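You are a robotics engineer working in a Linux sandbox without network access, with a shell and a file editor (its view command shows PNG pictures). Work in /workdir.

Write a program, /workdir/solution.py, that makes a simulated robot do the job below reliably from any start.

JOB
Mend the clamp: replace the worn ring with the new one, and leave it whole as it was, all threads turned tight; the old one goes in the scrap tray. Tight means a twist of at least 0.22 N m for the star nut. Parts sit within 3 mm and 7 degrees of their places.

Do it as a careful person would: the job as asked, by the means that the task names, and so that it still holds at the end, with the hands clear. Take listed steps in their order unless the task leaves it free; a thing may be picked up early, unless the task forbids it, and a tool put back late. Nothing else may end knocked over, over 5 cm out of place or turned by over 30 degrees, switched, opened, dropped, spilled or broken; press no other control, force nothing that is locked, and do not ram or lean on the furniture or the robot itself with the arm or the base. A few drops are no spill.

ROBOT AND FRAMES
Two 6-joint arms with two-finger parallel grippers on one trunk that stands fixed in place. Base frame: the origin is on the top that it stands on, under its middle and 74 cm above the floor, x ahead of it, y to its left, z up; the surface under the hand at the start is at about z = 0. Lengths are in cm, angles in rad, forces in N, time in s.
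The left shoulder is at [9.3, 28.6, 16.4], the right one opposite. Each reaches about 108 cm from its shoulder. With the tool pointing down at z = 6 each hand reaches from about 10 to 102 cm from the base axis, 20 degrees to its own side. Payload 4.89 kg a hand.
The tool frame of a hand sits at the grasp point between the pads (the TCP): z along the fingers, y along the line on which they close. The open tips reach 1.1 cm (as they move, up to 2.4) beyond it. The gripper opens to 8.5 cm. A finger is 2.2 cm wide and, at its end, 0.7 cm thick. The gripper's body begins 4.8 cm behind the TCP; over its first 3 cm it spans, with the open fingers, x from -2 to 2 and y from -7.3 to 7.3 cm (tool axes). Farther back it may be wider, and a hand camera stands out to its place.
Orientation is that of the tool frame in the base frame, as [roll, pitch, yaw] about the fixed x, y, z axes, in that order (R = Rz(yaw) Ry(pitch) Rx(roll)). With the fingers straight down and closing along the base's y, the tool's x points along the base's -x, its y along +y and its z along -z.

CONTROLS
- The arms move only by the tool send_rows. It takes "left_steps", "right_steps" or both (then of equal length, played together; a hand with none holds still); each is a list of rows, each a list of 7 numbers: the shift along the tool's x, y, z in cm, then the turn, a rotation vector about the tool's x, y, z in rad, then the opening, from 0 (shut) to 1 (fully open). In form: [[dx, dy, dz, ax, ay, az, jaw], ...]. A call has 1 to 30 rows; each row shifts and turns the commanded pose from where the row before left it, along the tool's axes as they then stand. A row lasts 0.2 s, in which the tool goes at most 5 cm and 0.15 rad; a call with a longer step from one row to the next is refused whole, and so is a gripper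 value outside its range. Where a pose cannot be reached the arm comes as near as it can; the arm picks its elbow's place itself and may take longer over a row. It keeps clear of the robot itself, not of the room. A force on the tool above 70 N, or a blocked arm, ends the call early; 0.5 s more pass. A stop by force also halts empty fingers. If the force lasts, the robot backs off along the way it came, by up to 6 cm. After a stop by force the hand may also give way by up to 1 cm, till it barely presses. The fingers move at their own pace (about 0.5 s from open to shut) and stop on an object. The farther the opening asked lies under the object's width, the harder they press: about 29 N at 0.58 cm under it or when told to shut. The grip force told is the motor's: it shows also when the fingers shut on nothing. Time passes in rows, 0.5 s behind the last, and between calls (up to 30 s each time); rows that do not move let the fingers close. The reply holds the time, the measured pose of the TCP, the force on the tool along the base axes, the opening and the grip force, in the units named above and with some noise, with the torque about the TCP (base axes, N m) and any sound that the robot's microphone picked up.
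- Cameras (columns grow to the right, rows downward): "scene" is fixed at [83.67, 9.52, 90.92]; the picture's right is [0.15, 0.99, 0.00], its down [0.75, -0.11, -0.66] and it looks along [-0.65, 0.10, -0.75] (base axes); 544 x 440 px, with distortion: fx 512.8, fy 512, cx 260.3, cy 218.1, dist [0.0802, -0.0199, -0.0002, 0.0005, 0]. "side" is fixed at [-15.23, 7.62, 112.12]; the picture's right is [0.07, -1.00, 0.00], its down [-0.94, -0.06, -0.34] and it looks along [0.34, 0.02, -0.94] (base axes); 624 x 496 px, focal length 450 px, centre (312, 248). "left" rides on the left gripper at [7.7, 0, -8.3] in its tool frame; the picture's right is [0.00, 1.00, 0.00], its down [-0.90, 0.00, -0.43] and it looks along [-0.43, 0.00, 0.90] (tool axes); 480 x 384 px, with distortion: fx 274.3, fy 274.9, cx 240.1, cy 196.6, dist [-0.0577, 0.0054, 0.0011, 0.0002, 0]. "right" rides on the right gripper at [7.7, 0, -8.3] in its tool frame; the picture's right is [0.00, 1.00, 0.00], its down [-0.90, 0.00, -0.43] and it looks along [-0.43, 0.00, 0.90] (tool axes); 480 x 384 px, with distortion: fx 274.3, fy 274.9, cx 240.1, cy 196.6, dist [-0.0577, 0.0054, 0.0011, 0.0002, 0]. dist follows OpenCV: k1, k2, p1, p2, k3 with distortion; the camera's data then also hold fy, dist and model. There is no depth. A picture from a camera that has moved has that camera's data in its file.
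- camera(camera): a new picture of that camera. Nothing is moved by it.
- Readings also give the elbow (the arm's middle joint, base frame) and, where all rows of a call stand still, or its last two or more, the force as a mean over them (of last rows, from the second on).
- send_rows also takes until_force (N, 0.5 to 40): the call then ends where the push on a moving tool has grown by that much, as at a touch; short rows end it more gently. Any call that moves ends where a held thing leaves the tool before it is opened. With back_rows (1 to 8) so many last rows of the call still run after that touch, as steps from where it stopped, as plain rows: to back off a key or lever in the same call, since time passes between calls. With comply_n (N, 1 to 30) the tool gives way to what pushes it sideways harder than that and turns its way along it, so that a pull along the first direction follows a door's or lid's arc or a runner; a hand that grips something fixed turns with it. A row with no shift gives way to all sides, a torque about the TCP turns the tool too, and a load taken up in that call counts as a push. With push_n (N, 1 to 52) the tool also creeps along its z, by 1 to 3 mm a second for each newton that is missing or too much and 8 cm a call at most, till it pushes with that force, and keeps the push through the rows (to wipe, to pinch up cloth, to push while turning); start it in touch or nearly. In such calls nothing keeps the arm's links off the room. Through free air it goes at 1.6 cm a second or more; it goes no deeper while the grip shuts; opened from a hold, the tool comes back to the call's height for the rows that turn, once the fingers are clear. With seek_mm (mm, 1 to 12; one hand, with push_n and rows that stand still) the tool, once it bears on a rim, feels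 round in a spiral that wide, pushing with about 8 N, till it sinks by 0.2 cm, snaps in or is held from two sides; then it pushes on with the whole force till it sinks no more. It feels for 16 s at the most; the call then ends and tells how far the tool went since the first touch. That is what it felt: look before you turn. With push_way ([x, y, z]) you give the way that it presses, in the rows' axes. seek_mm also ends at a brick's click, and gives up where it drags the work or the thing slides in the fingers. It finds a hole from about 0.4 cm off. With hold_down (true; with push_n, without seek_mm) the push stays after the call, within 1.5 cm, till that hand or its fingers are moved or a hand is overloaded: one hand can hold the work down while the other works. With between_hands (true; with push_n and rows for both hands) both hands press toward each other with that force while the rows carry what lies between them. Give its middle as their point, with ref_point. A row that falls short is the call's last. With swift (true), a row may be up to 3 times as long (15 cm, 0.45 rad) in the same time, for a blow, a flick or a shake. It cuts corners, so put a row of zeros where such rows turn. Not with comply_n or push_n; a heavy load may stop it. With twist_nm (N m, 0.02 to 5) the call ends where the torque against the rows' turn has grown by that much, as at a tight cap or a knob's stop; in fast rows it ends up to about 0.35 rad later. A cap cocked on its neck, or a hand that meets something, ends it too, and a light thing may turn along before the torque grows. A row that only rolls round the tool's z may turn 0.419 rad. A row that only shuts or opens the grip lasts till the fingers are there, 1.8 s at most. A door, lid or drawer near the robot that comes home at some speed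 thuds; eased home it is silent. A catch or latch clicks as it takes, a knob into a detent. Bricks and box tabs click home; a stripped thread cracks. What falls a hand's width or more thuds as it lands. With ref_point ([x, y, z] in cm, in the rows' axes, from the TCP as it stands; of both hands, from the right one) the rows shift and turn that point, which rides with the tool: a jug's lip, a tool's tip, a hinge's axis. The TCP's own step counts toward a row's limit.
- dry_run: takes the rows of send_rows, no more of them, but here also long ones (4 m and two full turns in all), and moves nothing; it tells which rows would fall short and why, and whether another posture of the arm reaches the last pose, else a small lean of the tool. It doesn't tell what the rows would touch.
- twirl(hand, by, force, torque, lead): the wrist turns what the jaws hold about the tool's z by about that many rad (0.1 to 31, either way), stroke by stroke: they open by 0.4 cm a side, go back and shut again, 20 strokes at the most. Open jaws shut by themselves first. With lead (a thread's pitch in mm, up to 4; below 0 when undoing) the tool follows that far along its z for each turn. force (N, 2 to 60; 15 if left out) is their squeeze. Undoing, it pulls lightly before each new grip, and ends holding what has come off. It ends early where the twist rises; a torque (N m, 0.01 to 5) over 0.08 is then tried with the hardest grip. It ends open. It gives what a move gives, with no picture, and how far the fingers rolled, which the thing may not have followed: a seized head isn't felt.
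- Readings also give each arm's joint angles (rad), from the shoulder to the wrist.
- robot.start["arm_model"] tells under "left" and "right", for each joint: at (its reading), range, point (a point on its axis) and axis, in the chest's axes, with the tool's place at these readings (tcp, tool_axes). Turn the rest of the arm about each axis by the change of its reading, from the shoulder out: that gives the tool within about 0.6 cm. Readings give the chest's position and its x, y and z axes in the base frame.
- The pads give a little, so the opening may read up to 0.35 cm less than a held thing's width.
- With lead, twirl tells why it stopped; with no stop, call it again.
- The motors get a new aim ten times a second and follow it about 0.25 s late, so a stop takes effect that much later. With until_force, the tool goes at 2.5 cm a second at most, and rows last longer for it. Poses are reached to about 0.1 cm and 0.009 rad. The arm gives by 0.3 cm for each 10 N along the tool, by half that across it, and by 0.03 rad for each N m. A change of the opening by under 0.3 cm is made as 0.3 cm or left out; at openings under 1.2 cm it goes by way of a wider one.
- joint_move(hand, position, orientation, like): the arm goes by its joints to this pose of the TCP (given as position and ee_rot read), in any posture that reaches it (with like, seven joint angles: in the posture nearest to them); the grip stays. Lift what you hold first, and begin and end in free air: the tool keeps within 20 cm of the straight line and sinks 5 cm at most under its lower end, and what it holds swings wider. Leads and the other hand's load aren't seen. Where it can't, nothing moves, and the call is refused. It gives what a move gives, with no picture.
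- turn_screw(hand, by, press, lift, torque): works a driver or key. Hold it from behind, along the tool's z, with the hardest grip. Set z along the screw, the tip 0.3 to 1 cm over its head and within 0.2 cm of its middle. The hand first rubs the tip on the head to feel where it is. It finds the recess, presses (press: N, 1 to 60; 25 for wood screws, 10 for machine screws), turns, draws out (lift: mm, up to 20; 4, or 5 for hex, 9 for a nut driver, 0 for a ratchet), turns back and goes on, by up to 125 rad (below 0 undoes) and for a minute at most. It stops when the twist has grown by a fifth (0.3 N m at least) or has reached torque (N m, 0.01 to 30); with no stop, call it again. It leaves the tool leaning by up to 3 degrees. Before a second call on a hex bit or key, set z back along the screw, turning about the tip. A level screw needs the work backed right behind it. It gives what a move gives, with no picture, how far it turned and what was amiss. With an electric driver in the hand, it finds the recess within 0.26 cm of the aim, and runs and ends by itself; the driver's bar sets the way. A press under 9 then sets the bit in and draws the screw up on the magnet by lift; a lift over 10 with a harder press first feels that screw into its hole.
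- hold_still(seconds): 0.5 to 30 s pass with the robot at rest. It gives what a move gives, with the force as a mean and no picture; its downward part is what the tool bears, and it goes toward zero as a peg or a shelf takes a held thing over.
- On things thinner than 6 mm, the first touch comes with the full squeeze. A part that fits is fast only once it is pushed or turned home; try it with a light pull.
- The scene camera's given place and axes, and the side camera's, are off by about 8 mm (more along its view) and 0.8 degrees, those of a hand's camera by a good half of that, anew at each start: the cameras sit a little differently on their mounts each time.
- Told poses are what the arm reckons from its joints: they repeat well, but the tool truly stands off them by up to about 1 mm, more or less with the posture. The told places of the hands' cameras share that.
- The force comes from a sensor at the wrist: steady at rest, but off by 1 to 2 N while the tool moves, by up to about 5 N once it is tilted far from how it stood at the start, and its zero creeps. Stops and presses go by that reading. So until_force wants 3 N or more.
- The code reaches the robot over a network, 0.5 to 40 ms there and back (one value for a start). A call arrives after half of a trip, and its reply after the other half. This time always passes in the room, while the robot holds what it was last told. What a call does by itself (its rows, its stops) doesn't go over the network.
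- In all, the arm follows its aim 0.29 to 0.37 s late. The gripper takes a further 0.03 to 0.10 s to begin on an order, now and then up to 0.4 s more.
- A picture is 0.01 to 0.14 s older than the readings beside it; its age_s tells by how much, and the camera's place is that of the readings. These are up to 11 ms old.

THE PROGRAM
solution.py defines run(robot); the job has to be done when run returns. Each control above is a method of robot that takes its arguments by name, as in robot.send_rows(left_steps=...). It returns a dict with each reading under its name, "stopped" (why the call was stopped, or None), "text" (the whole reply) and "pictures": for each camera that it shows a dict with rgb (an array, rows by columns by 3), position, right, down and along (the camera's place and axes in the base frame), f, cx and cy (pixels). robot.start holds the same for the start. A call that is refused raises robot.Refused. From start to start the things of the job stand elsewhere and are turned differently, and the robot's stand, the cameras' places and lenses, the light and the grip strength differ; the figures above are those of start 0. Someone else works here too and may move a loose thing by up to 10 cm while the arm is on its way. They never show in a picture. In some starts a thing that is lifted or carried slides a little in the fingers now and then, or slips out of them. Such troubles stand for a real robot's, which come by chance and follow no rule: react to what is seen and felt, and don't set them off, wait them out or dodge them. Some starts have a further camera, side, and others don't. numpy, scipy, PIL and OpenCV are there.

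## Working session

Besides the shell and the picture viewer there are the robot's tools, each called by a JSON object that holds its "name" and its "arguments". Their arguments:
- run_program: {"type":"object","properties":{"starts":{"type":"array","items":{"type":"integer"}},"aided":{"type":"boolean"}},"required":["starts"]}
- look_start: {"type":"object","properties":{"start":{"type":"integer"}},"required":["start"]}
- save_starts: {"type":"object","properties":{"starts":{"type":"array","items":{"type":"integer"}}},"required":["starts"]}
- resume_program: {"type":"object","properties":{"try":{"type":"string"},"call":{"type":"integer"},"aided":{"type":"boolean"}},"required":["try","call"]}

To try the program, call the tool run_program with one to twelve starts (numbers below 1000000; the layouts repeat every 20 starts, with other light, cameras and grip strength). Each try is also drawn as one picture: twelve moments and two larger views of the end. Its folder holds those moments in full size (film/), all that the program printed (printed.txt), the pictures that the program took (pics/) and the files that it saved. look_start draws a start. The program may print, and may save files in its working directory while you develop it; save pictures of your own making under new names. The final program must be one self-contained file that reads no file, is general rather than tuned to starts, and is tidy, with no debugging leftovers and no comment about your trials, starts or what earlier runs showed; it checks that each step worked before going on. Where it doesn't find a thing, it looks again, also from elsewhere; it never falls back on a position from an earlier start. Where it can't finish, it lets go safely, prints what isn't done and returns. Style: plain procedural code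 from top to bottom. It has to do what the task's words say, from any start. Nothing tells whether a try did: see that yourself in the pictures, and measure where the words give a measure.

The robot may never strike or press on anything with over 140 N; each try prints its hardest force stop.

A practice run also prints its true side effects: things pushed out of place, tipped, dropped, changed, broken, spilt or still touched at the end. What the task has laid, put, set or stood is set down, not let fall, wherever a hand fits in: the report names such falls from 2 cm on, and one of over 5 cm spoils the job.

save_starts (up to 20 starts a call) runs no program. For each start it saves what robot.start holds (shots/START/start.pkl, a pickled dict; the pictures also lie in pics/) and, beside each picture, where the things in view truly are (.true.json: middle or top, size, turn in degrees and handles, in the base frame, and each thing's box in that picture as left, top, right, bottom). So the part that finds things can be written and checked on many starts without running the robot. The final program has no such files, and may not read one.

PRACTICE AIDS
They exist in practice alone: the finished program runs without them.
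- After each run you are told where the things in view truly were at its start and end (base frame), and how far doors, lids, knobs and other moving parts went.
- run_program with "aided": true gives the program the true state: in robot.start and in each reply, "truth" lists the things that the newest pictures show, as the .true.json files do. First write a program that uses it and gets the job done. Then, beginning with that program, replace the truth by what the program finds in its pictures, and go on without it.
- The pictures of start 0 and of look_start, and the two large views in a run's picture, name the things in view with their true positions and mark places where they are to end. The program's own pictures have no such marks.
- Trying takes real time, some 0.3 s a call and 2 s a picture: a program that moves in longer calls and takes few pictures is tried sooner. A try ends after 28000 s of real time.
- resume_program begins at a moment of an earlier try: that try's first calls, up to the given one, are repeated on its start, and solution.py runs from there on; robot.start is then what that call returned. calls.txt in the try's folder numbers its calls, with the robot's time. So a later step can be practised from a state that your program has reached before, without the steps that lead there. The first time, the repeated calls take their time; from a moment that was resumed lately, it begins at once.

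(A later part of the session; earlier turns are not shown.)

{"name": "run_program", "arguments": {"starts": [1,4,5,6], "aided": true}}

```text
start 1: the program ran to its end; ended at 391 s after 164 calls; force stops 0; side effects: none; picture: runs/014_start1/film.png
truly, at the start (base frame, cm): new ring middle [16.9, -0.5, 0.7], turned 6.0 degrees; clamp arm middle [27.5, -5.6, 11.9], turned -90.0 degrees; chip guard middle [27.5, -2.0, 8.0], turned -90.0 degrees; star nut middle [27.5, -2.0, 13.4], turned -90.0 degrees; swing scrap top [26.5, -26.0, 0.4], turned -90.0 degrees; leaflet middle [52.0, -1.5, 13.3], turned -86.0 degrees; scrap tray middle [26.5, -26.0, 1.5], turned -90.0 degrees
truly, at the end (base frame, cm): clamp arm middle [27.5, -5.6, 11.9], turned -90.0 degrees; chip guard middle [27.5, -2.0, 8.0], turned -97.0 degrees; star nut middle [27.5, -2.0, 14.1], turned -90.0 degrees; worn ring middle [26.4, -25.9, 1.1], turned -90.0 degrees; swing scrap top [26.5, -26.0, 0.4], turned -90.0 degrees; leaflet middle [52.0, -1.5, 13.3], turned -86.0 degrees; scrap tray middle [26.5, -26.0, 1.5], turned -90.0 degrees
2  | 
go t 336.3 [27.09, 10.07, 7.63] F [0.7, 1.1, 1.0] w 5.0 g 0.1  | 
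go t 339.1 [27.0, 10.09, 2.56] F [1.4, 0.6, 1.6] w 5.0 g 0.1  | 
go t 340.3 [26.99, 10.09, 2.57] F [0.7, 1.3, 1.8] w 2.59 g 33.6  | 
go t 342.0 [26.9, 10.13, 17.45] F [0.5, 0.6, -3.3] w 2.59 g 33.9 IN clamp arm [-1.13 -0.01  0.45] yaw 0 tilt 7 | 
go t 343.6 [27.46, -4.56, 17.92] F [0.9, 1.4, -2.4] w 2.59 g 33.7 IN clamp arm [-1.04 -0.07  0.42] yaw 0 tilt 7 | 
go t 344.5 [27.6, -4.53, 16.81] F [0.7, 0.8, -2.2] w 2.59 g 33.6 IN clamp arm [-1.07 -0.01  0.51] yaw 0 tilt 7 | 
go t 347.2 [27.6, -4.5, 14.44] F [1.0, 0.4, -2.4] w 2.59 g 33.6 IN clamp arm [-1.2  -0.01  0.54] yaw 0 tilt 4 | stopped in row 11 (left hand): the force on the tool changed by as much as was asked; the 
seek t 351.7 [27.58, -4.27, 12.56] F [1.3, 0.3, -0.9] w 2.59 g 33.6 IN clamp arm [-1.32 -0.08  0.68] yaw 360 tilt 1 | stopped in row 1 (left hand): it sank and bears again, or is held from two sides; the comm
go t 353.2 [27.57, -4.27, 12.56] F [1.2, 0.7, 0.6] w 5.04 g 0.2  | 
go t 354.9 [27.54, -4.24, 17.54] F [1.1, 0.7, -0.2] w 5.04 g 0.1  | 
PICK {'name': 'star nut', 'centre': [16.1, -11.1, 1.2], 'size': [3.7, 3.7, 2.4], 'yaw': 83.0, 'tilt': 0, 'foot_top_z': [0.0, 2.4]}
go t 355.8 [27.54, -4.26, 18.06] F [0.8, 1.1, -0.5] w 5.04 g 0.1  | 
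go t 357.4 [16.11, -11.18, 17.88] F [0.9, 0.6, 0.3] w 6.05 g 0.1  | 
go t 358.9 [16.18, -11.0, 7.87] F [0.9, 0.7, 1.4] w 6.05 g 0.0  | 
go t 361.6 [16.13, -11.06, 2.87] F [0.8, 0.6, 0.1] w 6.05 g 0.1  | 
go t 362.9 [16.14, -11.06, 2.9] F [1.3, 0.7, 1.5] w 3.67 g 33.9  | 
go t 364.5 [16.04, -11.08, 17.48] F [0.8, 1.7, -0.6] w 3.67 g 33.4 IN star nut [-0.02 -0.04  1.68] yaw 172 tilt 1 | 
go t 366.2 [27.53, -2.02, 18.05] F [1.1, 0.1, -0.1] w 3.67 g 34.0 IN star nut [-0.08 -0.03  1.65] yaw 172 tilt 1 | 
go t 367.1 [27.53, -1.94, 16.87] F [0.6, 1.3, 0.5] w 3.67 g 33.6 IN star nut [-0.06 -0.03  1.67] yaw 172 tilt 1 | 
go t 368.8 [27.53, -1.96, 15.86] F [1.2, 0.8, 1.6] w 3.67 g 33.5 IN star nut [-0.04 -0.02  1.76] yaw 172 tilt 0 | stopped in row 6 (left hand): the force on the tool changed by as much as was asked; the c
seek t 373.4 [27.53, -1.96, 15.85] F [2.2, 0.4, 1.1] w 3.67 g 33.4 IN star nut [-0.04 -0.03  1.75] yaw 172 tilt 0 | stopped in row 1 (left hand): it sank and bears again, or is held from two sides; the comm
twirl t 390.1 [27.53, -1.98, 15.79] F [0.6, 1.6, 1.1] w 5.4 g 0.1  | fingers rolled: 3.002 / strokes: 3
go t 391.1 [27.59, -1.98, 19.0] F [1.5, 1.2, -0.3] w 5.4 g 0.0  |

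start 4: the program ran to its end; ended at 404 s after 179 calls; force stops 0; side effects: none; picture: runs/014_start4/film.png
truly, at the start (base frame, cm): new ring middle [21.9, 21.1, 0.7], turned 135.0 degrees; clamp arm middle [27.5, -0.6, 11.9], turned -90.0 degrees; chip guard middle [27.5, 3.0, 8.0], turned -90.0 degrees; star nut middle [27.5, 3.0, 13.4], turned -90.0 degrees; swing scrap top [26.5, -21.0, 0.4], turned -90.0 degrees; leaflet middle [54.0, 1.7, 13.3], turned -75.0 degrees
truly, at the end (base frame, cm): new ring middle [27.5, 3.0, 7.7], turned 105.0 degrees; clamp arm middle [27.5, -0.6, 11.9], turned -90.0 degrees; chip guard middle [27.5, 3.0, 8.0], turned -90.0 degrees; star nut middle [27.5, 3.0, 14.1], turned -82.0 degrees; worn ring middle [26.5, -20.9, 1.1], turned -90.0 degrees; swing scrap top [26.5, -21.0, 0.4], turned -90.0 degrees; leaflet middle [54.0, 1.7, 13.3], turned -75.0 degrees; scrap tray middle [26.5, -21.0, 1.5], turned -90.0 degrees
 1.5], 'size': [10.1, 2.6, 3.0], 'yaw': -90.0, 'tilt': 0, 'foot_top_z': [0.0, 3.0]}
go t 350.2 [27.46, 2.99, 18.03] F [0.3, 0.0, -1.3] w 4.07 g 0.0  | 
go t 351.6 [16.1, 2.91, 17.97] F [0.1, 0.6, -0.7] w 5.0 g 0.0  | 
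go t 353.1 [16.12, 2.94, 7.55] F [-0.5, 0.7, -1.4] w 5.0 g 0.0  | 
go t 355.7 [16.15, 2.98, 2.65] F [0.0, 0.2, -0.5] w 5.0 g 0.0  | 
go t 356.9 [16.15, 2.97, 2.65] F [-0.5, 0.8, 3.0] w 2.6 g 43.5  | 
go t 358.6 [16.12, 3.0, 17.46] F [-0.1, 0.6, -5.0] w 2.6 g 43.8 IN clamp arm [-1.   -0.03  1.16] yaw 0 tilt 0 | 
go t 360.0 [27.52, 0.51, 17.94] F [-0.7, 0.0, -4.7] w 2.6 g 44.0 IN clamp arm [-1.01 -0.03  1.14] yaw 0 tilt 0 | 
go t 360.8 [27.48, 0.42, 16.75] F [-0.3, 0.2, -3.9] w 2.6 g 43.8 IN clamp arm [-1.02  0.01  1.15] yaw 0 tilt 0 | 
go t 364.4 [27.49, 0.44, 13.02] F [0.0, 0.5, -3.2] w 2.6 g 44.3 IN clamp arm [-1.04  0.    1.12] yaw 0 tilt 0 | stopped in row 15 (left hand): the force on the tool changed by as much as was asked; the 
go t 365.4 [27.49, 0.44, 13.03] F [0.1, 0.5, -0.6] w 5.04 g 0.1  | 
go t 367.0 [27.48, 0.46, 17.5] F [0.2, 0.7, -0.8] w 5.04 g 0.1  | 
PICK {'name': 'star nut', 'centre': [30.0, 15.0, 1.2], 'size': [3.7, 3.7, 2.4], 'yaw': 90.0, 'tilt': 0, 'foot_top_z': [0.0, 2.4]}
go t 367.9 [27.49, 0.45, 18.01] F [0.6, 0.6, -1.5] w 5.04 g 0.1  | 
go t 369.5 [30.05, 14.95, 17.98] F [0.3, -0.1, -0.7] w 6.05 g 0.0  | 
go t 370.9 [30.07, 14.94, 7.87] F [-0.5, -0.2, -0.3] w 6.05 g 0.1  | 
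go t 373.5 [30.03, 14.96, 2.96] F [0.5, 0.0, -0.5] w 6.05 g 0.1  | 
go t 375.2 [30.03, 14.97, 2.97] F [0.1, 0.3, -0.4] w 3.72 g 43.6  | 
go t 376.8 [30.05, 14.99, 17.46] F [-0.4, 0.7, -1.7] w 3.72 g 43.7 IN star nut [0.01 0.05 1.76] yaw 180 tilt 1 | 
go t 378.4 [27.4, 2.89, 18.0] F [-0.2, 0.8, -0.9] w 3.72 g 43.4 IN star nut [0.01 0.   1.7 ] yaw 180 tilt 1 | 
go t 379.2 [27.47, 3.03, 16.79] F [0.5, 0.1, -1.0] w 3.72 g 43.3 IN star nut [-0.03  0.03  1.79] yaw 180 tilt 1 | 
go t 380.8 [27.49, 3.02, 15.88] F [2.0, 0.2, -1.4] w 3.72 g 43.8 IN star nut [-0.02  0.02  1.78] yaw 180 tilt 0 | stopped in row 5 (left hand): the force on the tool changed by as much as was asked; the c
seek t 386.0 [27.48, 3.02, 15.87] F [-0.6, -0.2, -0.5] w 3.72 g 43.8 IN star nut [-0.02  0.02  1.77] yaw 181 tilt 0 | stopped in row 1 (left hand): it sank and bears again, or is held from two sides; the comm
twirl t 402.8 [27.45, 2.97, 15.83] F [-0.4, 0.9, -0.8] w 5.44 g 0.0  | fingers rolled: 3.002 / strokes: 3
go t 403.9 [27.39, 3.02, 18.95] F [0.3, 0.8, -1.1] w 5.44 g 0.0  |

start 5: the program ran to its end; ended at 394 s after 169 calls; force stops 0; side effects: swing worn was dropped, not set down; picture: runs/014_start5/film.png
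truly, at the start (base frame, cm): new ring middle [1.3, 10.0, 0.7], turned 144.0 degrees; clamp arm middle [17.5, -0.6, 11.9], turned -90.0 degrees; chip guard middle [17.5, 3.0, 8.0], turned -90.0 degrees; star nut middle [17.5, 3.0, 13.4], turned -90.0 degrees; swing scrap top [16.5, -21.0, 0.4], turned -90.0 degrees; leaflet middle [49.3, 4.0, 13.3], turned -95.0 degrees; leaflet middle [80.1, 2.0, 13.3], turned 90.0 degrees
truly, at the end (base frame, cm): new ring middle [17.5, 2.9, 7.7], turned 88.0 degrees; clamp arm middle [17.5, -0.5, 11.9], turned -90.0 degrees; chip guard middle [17.5, 3.0, 8.0], turned -90.0 degrees; star nut middle [17.5, 3.0, 14.1], turned -82.0 degrees; worn ring middle [16.5, -20.6, 1.1], turned -90.0 degrees; swing scrap top [16.5, -21.0, 0.4], turned -90.0 degrees; scrap tray middle [16.5, -21.0, 1.5], turned -90.0 degrees; leaflet middle [49.3, 4.0, 13.3], turned -95.0 degrees
.0  | 
go t 338.2 [28.97, 2.97, 7.58] F [-0.8, 0.3, 0.3] w 5.02 g 0.2  | 
go t 340.9 [29.04, 2.97, 2.67] F [-0.6, -0.1, 0.1] w 5.02 g 0.0  | 
go t 342.2 [29.05, 2.97, 2.68] F [0.6, 0.4, 0.2] w 2.58 g 31.4  | 
go t 343.8 [28.96, 3.05, 17.45] F [-0.1, 0.5, -3.7] w 2.58 g 31.9 IN clamp arm [-1.05  0.04  1.15] yaw 0 tilt 0 | 
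go t 345.3 [17.41, 0.53, 17.98] F [-0.5, 0.1, -3.7] w 2.58 g 31.9 IN clamp arm [-1.03 -0.01  1.18] yaw 0 tilt 0 | 
go t 346.1 [17.5, 0.44, 16.74] F [-0.2, 0.5, -3.1] w 2.58 g 31.9 IN clamp arm [-1.04 -0.    1.14] yaw 0 tilt 0 | 
go t 348.7 [17.51, 0.45, 14.46] F [-0.4, 0.3, -3.1] w 2.58 g 31.6 IN clamp arm [-1.05 -0.01  1.16] yaw 0 tilt 0 | stopped in row 10 (left hand): the force on the tool changed by as much as was asked; the 
seek t 355.1 [17.42, 0.55, 13.05] F [0.1, -0.2, -2.8] w 2.58 g 31.2 IN clamp arm [-1.04 -0.02  1.16] yaw 0 tilt 0 | stopped in row 1 (left hand): it sank and bears again, or is held from two sides; the comm
go t 356.6 [17.43, 0.54, 13.06] F [-0.5, 0.3, 0.1] w 5.05 g 0.2  | 
go t 358.2 [17.42, 0.6, 17.49] F [-1.0, 0.5, -0.7] w 5.05 g 0.0  | 
PICK {'name': 'star nut', 'centre': [17.0, 15.0, 1.2], 'size': [3.7, 3.7, 2.4], 'yaw': 90.0, 'tilt': 0, 'foot_top_z': [0.0, 2.4]}
go t 359.1 [17.41, 0.56, 18.0] F [-1.0, -0.5, -0.6] w 5.05 g 0.1  | 
go t 360.8 [16.94, 15.04, 17.97] F [-0.9, -0.6, -0.4] w 6.04 g 0.0  | 
go t 362.2 [17.01, 15.01, 7.9] F [-0.3, -0.2, 0.3] w 6.04 g 0.0  | 
go t 364.9 [17.03, 14.95, 2.91] F [-0.8, -0.1, 0.4] w 6.04 g 0.1  | 
go t 366.6 [17.03, 14.95, 2.94] F [-0.7, 0.4, -0.1] w 3.72 g 31.7  | 
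go t 368.2 [17.0, 14.97, 17.54] F [-0.2, 0.2, -1.0] w 3.72 g 31.7 IN star nut [0.03 0.   1.74] yaw 180 tilt 1 | 
go t 369.7 [17.5, 3.02, 18.02] F [-0.5, 0.2, -0.4] w 3.72 g 31.6 IN star nut [-0.02  0.    1.72] yaw 180 tilt 1 | 
go t 370.5 [17.48, 3.03, 16.84] F [-0.8, 0.1, 0.1] w 3.72 g 31.5 IN star nut [-0.03  0.02  1.74] yaw 180 tilt 1 | 
go t 372.2 [17.49, 3.0, 15.88] F [-0.1, -0.2, 0.5] w 3.72 g 30.9 IN star nut [0.01 0.02 1.78] yaw 180 tilt 0 | stopped in row 6 (left hand): the force on the tool changed by as much as was asked; the c
seek t 376.0 [17.49, 3.0, 15.88] F [0.4, 0.6, 0.5] w 3.72 g 31.2 IN star nut [0.   0.01 1.78] yaw 180 tilt 0 | stopped in row 1 (left hand): it sank and bears again, or is held from two sides; the comm
twirl t 392.6 [17.5, 3.01, 15.83] F [-0.2, 0.3, -0.6] w 5.43 g 0.2  | fingers rolled: 3.002 / strokes: 3
go t 393.6 [17.47, 3.03, 18.95] F [-0.6, -0.2, -0.7] w 5.47 g 0.1  |

start 6: the program ran to its end; ended at 431 s after 183 calls; force stops 0; side effects: none; picture: runs/014_start6/film.png
truly, at the start (base frame, cm): new ring middle [20.1, 32.8, 0.7], turned -136.0 degrees; clamp arm middle [27.5, 9.4, 11.9], turned -90.0 degrees; chip guard middle [27.5, 13.0, 8.0], turned -90.0 degrees; star nut middle [27.5, 13.0, 13.4], turned -90.0 degrees; swing scrap top [26.5, -11.0, 0.4], turned -90.0 degrees; leaflet middle [48.8, 24.4, 13.3], turned -89.0 degrees
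truly, at the end (base frame, cm): clamp arm middle [27.4, 9.4, 11.9], turned -92.0 degrees; chip guard middle [27.5, 13.0, 8.0], turned -90.0 degrees; star nut middle [27.5, 13.0, 14.1], turned -92.0 degrees; worn ring middle [26.5, -11.0, 1.1], turned -90.0 degrees; swing scrap top [26.5, -11.0, 0.4], turned -90.0 degrees; leaflet middle [48.8, 24.4, 13.3], turned -89.0 degrees; scrap tray middle [26.5, -11.0, 1.5], turned -90.0 degrees

go t 361.7 [15.98, 13.03, 17.94] F [-0.6, -0.2, -0.1] w 5.04 g 0.0  | 
go t 363.2 [16.01, 12.98, 7.57] F [-0.2, 0.0, 0.2] w 5.0 g 0.1  | 
go t 365.9 [16.02, 12.94, 2.57] F [-0.5, 0.0, 0.1] w 5.0 g 0.0  | 
go t 367.0 [16.01, 12.95, 2.58] F [-0.6, 0.2, 0.1] w 2.6 g 35.9  | 
go t 368.7 [15.93, 13.06, 17.51] F [-0.3, -0.4, -3.4] w 2.6 g 35.9 IN clamp arm [-1.06 -0.03  1.11] yaw 0 tilt 1 | 
go t 370.1 [27.53, 10.46, 18.05] F [-0.6, -0.2, -3.2] w 2.6 g 35.8 IN clamp arm [-1.06 -0.03  1.05] yaw 0 tilt 0 | 
go t 371.0 [27.57, 10.43, 16.8] F [-0.3, -0.5, -3.5] w 2.6 g 35.6 IN clamp arm [-1.03 -0.07  1.1 ] yaw 0 tilt 1 | 
go t 373.6 [27.51, 10.47, 14.34] F [-0.3, -0.3, -3.5] w 2.6 g 35.9 IN clamp arm [-1.07 -0.01  1.04] yaw 0 tilt 0 | stopped in row 11 (left hand): the force on the tool changed by as much as was asked; the 
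seek t 391.9 [27.45, 10.54, 12.96] F [-5.4, -8.8, 3.2] w 2.6 g 35.9 IN clamp arm [-1.03 -0.03  1.07] yaw 360 tilt 0 | 
go t 393.2 [27.62, 10.85, 12.75] F [-0.3, -0.2, 0.1] w 5.04 g 0.0  | 
go t 394.8 [27.6, 10.84, 17.4] F [-0.2, -0.2, -0.4] w 5.04 g 0.1  | 
PICK {'name': 'star nut', 'centre': [29.9, 25.0, 1.2], 'size': [3.7, 3.7, 2.4], 'yaw': 81.0, 'tilt': 0, 'foot_top_z': [0.0, 2.4]}
go t 395.7 [27.56, 10.76, 17.89] F [0.1, 0.0, -0.6] w 5.04 g 0.1  | 
go t 397.4 [29.97, 25.02, 18.06] F [-0.3, -0.4, -0.1] w 6.04 g 0.0  | 
go t 398.9 [30.01, 25.12, 7.91] F [-0.7, -0.3, -0.3] w 6.04 g 0.0  | 
go t 401.5 [29.94, 25.07, 2.93] F [-0.2, 0.1, 0.1] w 6.04 g 0.1  | 
go t 403.2 [29.94, 25.07, 2.95] F [-0.2, 0.0, 0.2] w 3.69 g 35.4  | 
go t 404.9 [29.94, 25.03, 17.48] F [-0.4, -0.3, -1.0] w 3.69 g 35.9 IN star nut [-0.14 -0.05  1.78] yaw 171 tilt 1 | 
go t 406.6 [27.4, 12.91, 17.89] F [-0.4, 0.0, -0.6] w 3.69 g 35.2 IN star nut [-0.12 -0.01  1.79] yaw 171 tilt 1 | 
go t 407.4 [27.45, 13.12, 16.7] F [-0.1, 0.0, -0.6] w 3.69 g 35.8 IN star nut [-0.13 -0.06  1.8 ] yaw 171 tilt 1 | 
go t 409.0 [27.52, 13.11, 15.88] F [0.2, 0.1, 0.2] w 3.69 g 35.5 IN star nut [-0.12 -0.03  1.78] yaw 171 tilt 0 | stopped in row 5 (left hand): the force on the tool changed by as much as was asked; the c
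seek t 412.8 [27.52, 13.11, 15.88] F [-0.7, 0.3, 0.5] w 3.69 g 35.8 IN star nut [-0.12 -0.03  1.78] yaw 171 tilt 0 | stopped in row 1 (left hand): it sank and bears again, or is held from two sides; the comm
twirl t 429.8 [27.51, 13.0, 15.82] F [-0.4, -0.2, -0.2] w 5.4 g 0.2  | fingers rolled: 3.002 / strokes: 3
go t 430.9 [27.5, 13.01, 19.03] F [-0.3, -0.1, -0.9] w 5.4 g 0.0  |
```

```bash
cd /workdir; ls runs; grep -H -E "LOST|SHORT|MOVED|heard|spots" runs/01[4-7]*/printed.txt | cut -c1-220
```

```text
002_start0
003_start0
004_start0
005_start0
006_start0
007_start0
008_start0
009_start0
010_start0
011_start0
012_start0
013_start0
014_start1
014_start4
014_start5
014_start6
runs/014_start1/printed.txt:spots [array([27., 10.]), array([ 16., -11.]), array([16., 10.]), array([32., 20.])]
runs/014_start1/printed.txt:go t 248.0 [27.54, -2.03, 9.83] F [0.8, 0.0, -0.5] w 5.24 g 33.1 IN chip guard [ 0.03 -0.04  1.43] yaw 0 tilt 0 | heard: pop
runs/014_start1/printed.txt:go t 330.3 [27.53, -1.95, 11.31] F [-2.3, 6.6, 22.6] w 2.92 g 2.4  | heard: snap
runs/014_start1/printed.txt:SHORT [27.51 -1.97 10.54]
runs/014_start1/printed.txt:SHORT [27.5 -2.  12. ]
runs/014_start4/printed.txt:spots [array([16.,  3.]), array([30., 15.]), array([16., -8.]), array([14., 14.])]
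runs/014_start4/printed.txt:go t 243.9 [27.51, 2.94, 9.79] F [0.0, 0.7, -1.6] w 5.25 g 43.0 IN chip guard [ 0.06 -0.01  1.39] yaw 0 tilt 0 | heard: pop
runs/014_start4/printed.txt:go t 346.8 [27.54, 2.99, 11.24] F [-4.5, 1.1, 20.8] w 2.83 g 3.1  | heard: snap
runs/014_start4/printed.txt:SHORT [27.46  2.99 10.49]
runs/014_start4/printed.txt:SHORT [27.5  3.  12. ]
runs/014_start5/printed.txt:spots [array([29.,  3.]), array([17., 15.]), array([28., 14.]), array([29., -8.])]
runs/014_start5/printed.txt:go t 243.5 [17.5, 2.97, 9.46] F [0.1, -0.2, 2.9] w 5.24 g 31.6  | heard: pop
runs/014_start5/printed.txt:SHORT [ 16.5 -21.    4.4]
runs/014_start5/printed.txt:SHORT [ 16.5 -21.    2.2]
runs/014_start5/printed.txt:go t 279.3 [16.5, -20.63, 17.31] F [-0.6, 0.6, 0.2] w 5.02 g 0.1  | heard: thud
runs/014_start5/printed.txt:SHORT [ 16.5 -21.    7.5]
runs/014_start5/printed.txt:SHORT [ 16.5 -21.   18. ]
runs/014_start5/printed.txt:go t 332.4 [17.6, 3.01, 11.27] F [-3.4, 5.6, 22.5] w 2.89 g 2.9  | heard: snap
runs/014_start5/printed.txt:SHORT [17.55  3.01 10.5 ]
runs/014_start5/printed.txt:SHORT [17.5  3.  12. ]
runs/014_start6/printed.txt:spots [array([16., 13.]), array([30., 25.]), array([16.,  2.]), array([15., -9.])]
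runs/014_start6/printed.txt:go t 244.3 [27.54, 13.05, 9.43] F [-0.2, -0.5, 0.0] w 5.24 g 35.8  | heard: pop
runs/014_start6/printed.txt:go t 357.4 [27.54, 13.0, 11.28] F [-5.3, 3.3, 22.8] w 2.92 g 4.1  | heard: snap
runs/014_start6/printed.txt:SHORT [27.5  12.99 10.5 ]
runs/014_start6/printed.txt:SHORT [27.5 13.  12. ]
```

```bash
cd /workdir && ls && cat aided.py && cat mont.py && cat ls_truth.py
```

```text
aided.py
exp.py
exp_nut.py
kin.py
lib0.py
ls_truth.py
mont.py
pics
runs
shots
solution.py
start0
v
import math, time, pickle
import numpy as np, cv2
from scipy.spatial.transform import Rotation as Rot
np.set_printoptions(precision=2, suppress=True, linewidth=160)
class S: pass
G=S(); h='left'; BASE=np.array([6,42.]); LOG=[]
def down(yaw,tilt=0.0):
    return Rot.from_euler('z',yaw).as_matrix()@np.diag([-1.,1,-1])@Rot.from_euler('y',tilt).as_matrix()
def pose():
    return np.array(G.last[h+'_position'],float), Rot.from_euler('xyz',G.last[h+'_ee_rot']).as_matrix()
def sync():
    p,R=pose(); G.p=p; G.R=R
    hd=-G.last['left_joint angles'][0]
    y=math.atan2(-R[0,1],R[1,1]); G.yaw=hd+(y-hd+math.pi)%(2*math.pi)-math.pi; G.tilt=math.asin(R[2,0])
def truth(name):
    for t in G.last.get('truth',[]):
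        if t['name']==name: G.seen[name]=t
    return G.seen.get(name)
def log(tag):
    r=G.last; ex=r['text'].split('chest axes')[1].split('\n',1); s=''
    if G.held:
        t=truth(G.held); p,R=pose(); s=f"IN {G.held} {R.T@(np.array(t['centre'])-p)} yaw {(t['yaw']-math.degrees(G.yaw))%360:.0f} tilt {t['tilt']}"
    print(tag,'t',r['clock'],r[h+'_position'],'F',r[h+'_force'],'w',r[h+'_width'],'g',r[h+'_grip_force'],s,'|',ex[1].replace('\n',' / ')[:90] if len(ex)>1 else '')
class Lost(Exception): pass
def go(p,yaw=None,tilt=None,jaw=None,step=3.0,**kw):
    yaw=G.yaw if yaw is None else yaw; tilt=G.tilt if tilt is None else tilt
    if jaw is not None: G.jaw=jaw/8.5
    p=np.array(p,float); n=max(1,math.ceil(max(np.linalg.norm(p-G.p)/step,(abs(yaw-G.yaw)+abs(tilt-G.tilt))/0.13)))
    rows=[];R=G.R
    for i in range(1,n+1):
        R1=down(G.yaw+(yaw-G.yaw)*i/n,G.tilt+(tilt-G.tilt)*i/n)
        rows.append([float(v) for v in (*(R.T@(p-G.p)/n),*Rot.from_matrix(R.T@R1).as_rotvec(),G.jaw)]); R=R1
    G.p,G.R,G.yaw,G.tilt=p,R,yaw,tilt
    for i in range(0,n,30):
        G.last=G.r.send_rows(left_steps=rows[i:i+30],**kw)
        if G.last['stopped']: break
    log('go')
    if G.last['stopped'] or np.linalg.norm(pose()[0]-p)>0.6:
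        if not G.last['stopped']: print('SHORT',p)
        sync()
    elif abs(G.last[h+'_force'][2])<5: G.p=G.p+0.4*(pose()[0]-G.p)
    if G.held and (G.last[h+'_width']<1 or 'left the tool' in (G.last['stopped'] or '')): raise Lost()
def grip(w): go(G.p,jaw=w)
def snap(name):
    r=G.r.camera(camera=h); pic=r['pictures'][h]; G.n+=1
    for t in r['truth']: G.seen[t['name']]=t
    LOG.append(dict(name=name,pic=pic,truth=r['truth'],read={k:v for k,v in G.last.items() if k not in('pictures','arm_model','truth')}))
def seek(n,mm):
    G.last=G.r.send_rows(left_steps=[[0,0,0,0,0,0,G.jaw]],push_n=n,seek_mm=mm); sync(); log('seek')
def twirl(**kw):
    G.last=G.r.twirl(hand=h,**kw); sync(); G.jaw=G.last[h+'_width']/8.5 if G.last[h+'_grip_force']<3 else 0; log('twirl')
Y=-math.pi/2
def at(xy,z): return np.array([xy[0],xy[1],z])
def put(name,xy,z,w,yaw):
    go(at(G.p,max(G.p[2],17.5))); snap('held_'+name); go(at(xy,17.5),yaw); go(at(xy,z+1.2)); snap('low_'+name); go(at(xy,z-1),step=0.3,until_force=4); G.held=None; grip(w)
    go(at(xy,7.5)); snap('put_'+name); go(at(xy,18))
SP={'star nut':(2.9,6),'clamp arm':(2.6,5),'chip guard':(2.4,7.3),'new ring':(2.75,6),'worn ring':(2.75,6)}
def pick(name):
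    z,w=SP[name]
    for k in range(3):
        t=truth(name); c=np.array(t['centre']); tilt=0; print('PICK',t)
        yaw=Y if c[0]>15 else -0.6
        if name=='clamp arm':
            yaw=math.radians(t['yaw']); c=c-1.1*np.array([math.cos(yaw),math.sin(yaw),0])
        r=np.linalg.norm(c[:2]-BASE)
        if r<27: yaw=math.atan2(c[1]-42,c[0]-6)+0.5; tilt=0.3 if r>20 else 0.6
        ax=down(yaw,tilt)[:,2]; p=at(c,z-1.7)-1.7*ax+[0,0,0.5*tilt]
        go(at(G.p,max(G.p[2],18))); go(at(p-15*ax,18),yaw,tilt,jaw=w); snap('far_'+name); go(p-5*ax); snap('near_'+name); go(p,step=1,until_force=5); snap('open_'+name)
        if np.linalg.norm(np.array(truth(name)['centre'])-t['centre'])>0.5: print('MOVED'); go(p-10*ax); continue
        grip(0); G.held=name; snap('shut_'+name)
        if tilt:
            go(G.p+[0,0,15]); q=G.spots[3]; go(at(q,17),0); go(at(q,p[2]+1)); go(at(q,p[2]-1),step=0.3,until_force=4); G.held=None; grip(w); go(at(q,18)); continue
        go(at(G.p,17.5)); return
def job():
    c=np.array(truth('star nut')['centre'])[:2]; tray=np.array(truth('swing scrap')['top'])[:2]; ring=np.array(truth('new ring')['centre'])[:2]
    L=min([t for t in G.last['truth'] if t['name']=='leaflet'],key=lambda t:t['centre'][0]); a=math.radians(L['yaw']+90); ln=np.array([math.cos(a),math.sin(a)])
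    spots=[]
    for k in range(4):
        best=None
        for x in np.arange(8,42,1.):
            for y in np.arange(-30,35,1.):
                p=np.array([x,y]); d=np.abs(p-c-[0,-3])-[5.5,8.5]; dt=np.abs(p-tray)-[5,6.5]
                cl=min([np.linalg.norm(np.maximum(d,0))-5,np.linalg.norm(np.maximum(dt,0))-5,np.linalg.norm(p-ring)-9,(L['centre'][:2]-p)@ln-9.7-7,np.linalg.norm(p-BASE)-28,np.linalg.norm(p-[6,-42])-28,np.linalg.norm(p-[2,0])-13]+[np.linalg.norm(p-s)-10 for s in spots])
                sc=min(cl,1)*10-np.linalg.norm(p-c)
                if best is None or sc>best[0]: best=(sc,p)
        spots.append(best[1])
    G.spots=spots; print('spots',spots)
    go(at(G.p,38)); go([30,8,36],0,jaw=8.5); snap('survey0'); go([22,-4,36],0); snap('survey1'); go([24,16,36],0.5); snap('survey2')
    for i,(z,yw) in enumerate([(26,0),(19,0),(19,1.3),(19,Y),(19,-2.9)]):
        go(at(c,z),yw); snap(f'cal{i}')
    go(at(c,19),Y,jaw=5.6); go(at(c,15.0),step=1,until_force=5)
    for i in range(4):
        twirl(by=-21,force=20,lead=-1.25)
        if G.last['stopped']: break
        go(at(c,G.p[2]),tilt=0)
    G.held='star nut'; go(at(G.p,18.5),step=1)
    try: put('star nut',spots[1],2.9,6,Y)
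    except Lost: lost()
    go(at(c-[0,2.5],18),Y,0,jaw=5); snap('bare_arm'); go(at(G.p,12.9),step=1,until_force=5); grip(0); G.held='clamp arm'; snap('ref_arm')
    try: go(at(G.p,17.5),step=0.5); put('clamp arm',spots[0],2.6,5,Y)
    except Lost: lost()
    go(at(c,18),Y,jaw=7.3); snap('bare_guard'); go(at(c,9.4),step=1,until_force=5); grip(0); G.held='chip guard'; snap('ref_guard')
    try:
        for i in range(6):
            go(G.p+[0,0,0.2],step=0.1)
            if 'heard' in G.last: break
        go(at(c,17.5),step=1); put('chip guard',spots[2],2.4,7.3,Y)
    except Lost: lost()
    go(at(c,18),Y,jaw=6); snap('bare_worn'); go(at(c,9.8),step=1,until_force=5); grip(0); G.held='worn ring'; snap('ref_worn')
    try: go(at(c,17.5),step=1); put('worn ring',tray,3.2,5,Y)
    except Lost: lost()
    for name,off,z,w in (('new ring',0,9.75,6),('chip guard',0,9.5,7.3),('clamp arm',2.5,13.0,5),('star nut',0,15.8,6)):
        for k in range(2):
            try:
                pick(name); go(at(c-[0,off],18),Y); snap('over_'+name)
                p,R=pose(); t=np.array(truth(name)['centre'])+[0,3.6 if off else 0,0]
                go(at(c+p[:2]-t[:2],16.8)); go(at(G.p,z-0.5),step=0.3,until_force=4)
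                for j in range(3):
                    if G.p[2]>z+0.25 or (j==0 and name=='star nut'): seek(8,4)
                snap('in_'+name)
                if name=='star nut': break
                G.held=None; grip(w); go(at(G.p,17.5),step=1); snap('done_'+name); break
            except Lost: lost()
        if name=='chip guard':
            go(at(c,13),jaw=2.8); go(at(c,10),step=0.3,until_force=4); go(G.p-[0,0,0.9],step=0.15); go(at(c,12),jaw=4); go(at(c,18))
    G.held=None; twirl(by=3,force=20,lead=1.25,torque=0.3); go(at(G.p,19)); snap('end')
def lost():
    name=G.held; G.held=None; G.last=G.r.hold_still(seconds=2); log('LOST'); print('LOST',truth(name)); snap('lost_'+name); grip(7); go(at(G.p,22)); snap('lost2_'+name)
def run(robot):
    G.r=robot; G.last=robot.start; G.jaw=1; G.seen={}; G.held=None; G.n=0; sync()
    for n in ('star nut','swing scrap','new ring'): truth(n)
    try: job()
    finally: pickle.dump(LOG,open('log.pkl','wb'))
import sys,cv2,numpy as np
out=sys.argv[1]; cols=int(sys.argv[2]); sc=float(sys.argv[3]); fs=sys.argv[4:]
ims=[]
for f in fs:
    im=cv2.imread(f); im=cv2.resize(im,(int(480*sc),int(384*sc)),interpolation=cv2.INTER_CUBIC)
    cv2.putText(im,'/'.join(f.split('/')[-3:])[-40:],(4,14),0,0.45,(0,255,255),1); ims.append(im)
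while len(ims)%cols: ims.append(np.zeros_like(ims[0]))
cv2.imwrite(out,np.vstack([np.hstack(ims[i:i+cols]) for i in range(0,len(ims),cols)]))
import json,pickle
for s in range(20):
    t=json.load(open(f'shots/{s}/pics/000_scene.true.json'))['things']
    st=pickle.load(open(f'shots/{s}/start.pkl','rb'))
    print(s, 'L',st['left_position'],'R',st['right_position'], st['pictures']['scene']['position'], st['pictures']['side']['position'])
    print('   ', '; '.join(f"{x['name']} {x.get('centre',x.get('top'))} {x['size']} {x['yaw']}" for x in t))
st=pickle.load(open(f'shots/0/start.pkl','rb'))
for k,v in st.items():
    if k!='pictures': print(k,':',v)
print({k:(v if k!='rgb' else v.shape) for k,v in st['pictures']['left'].items()})
```

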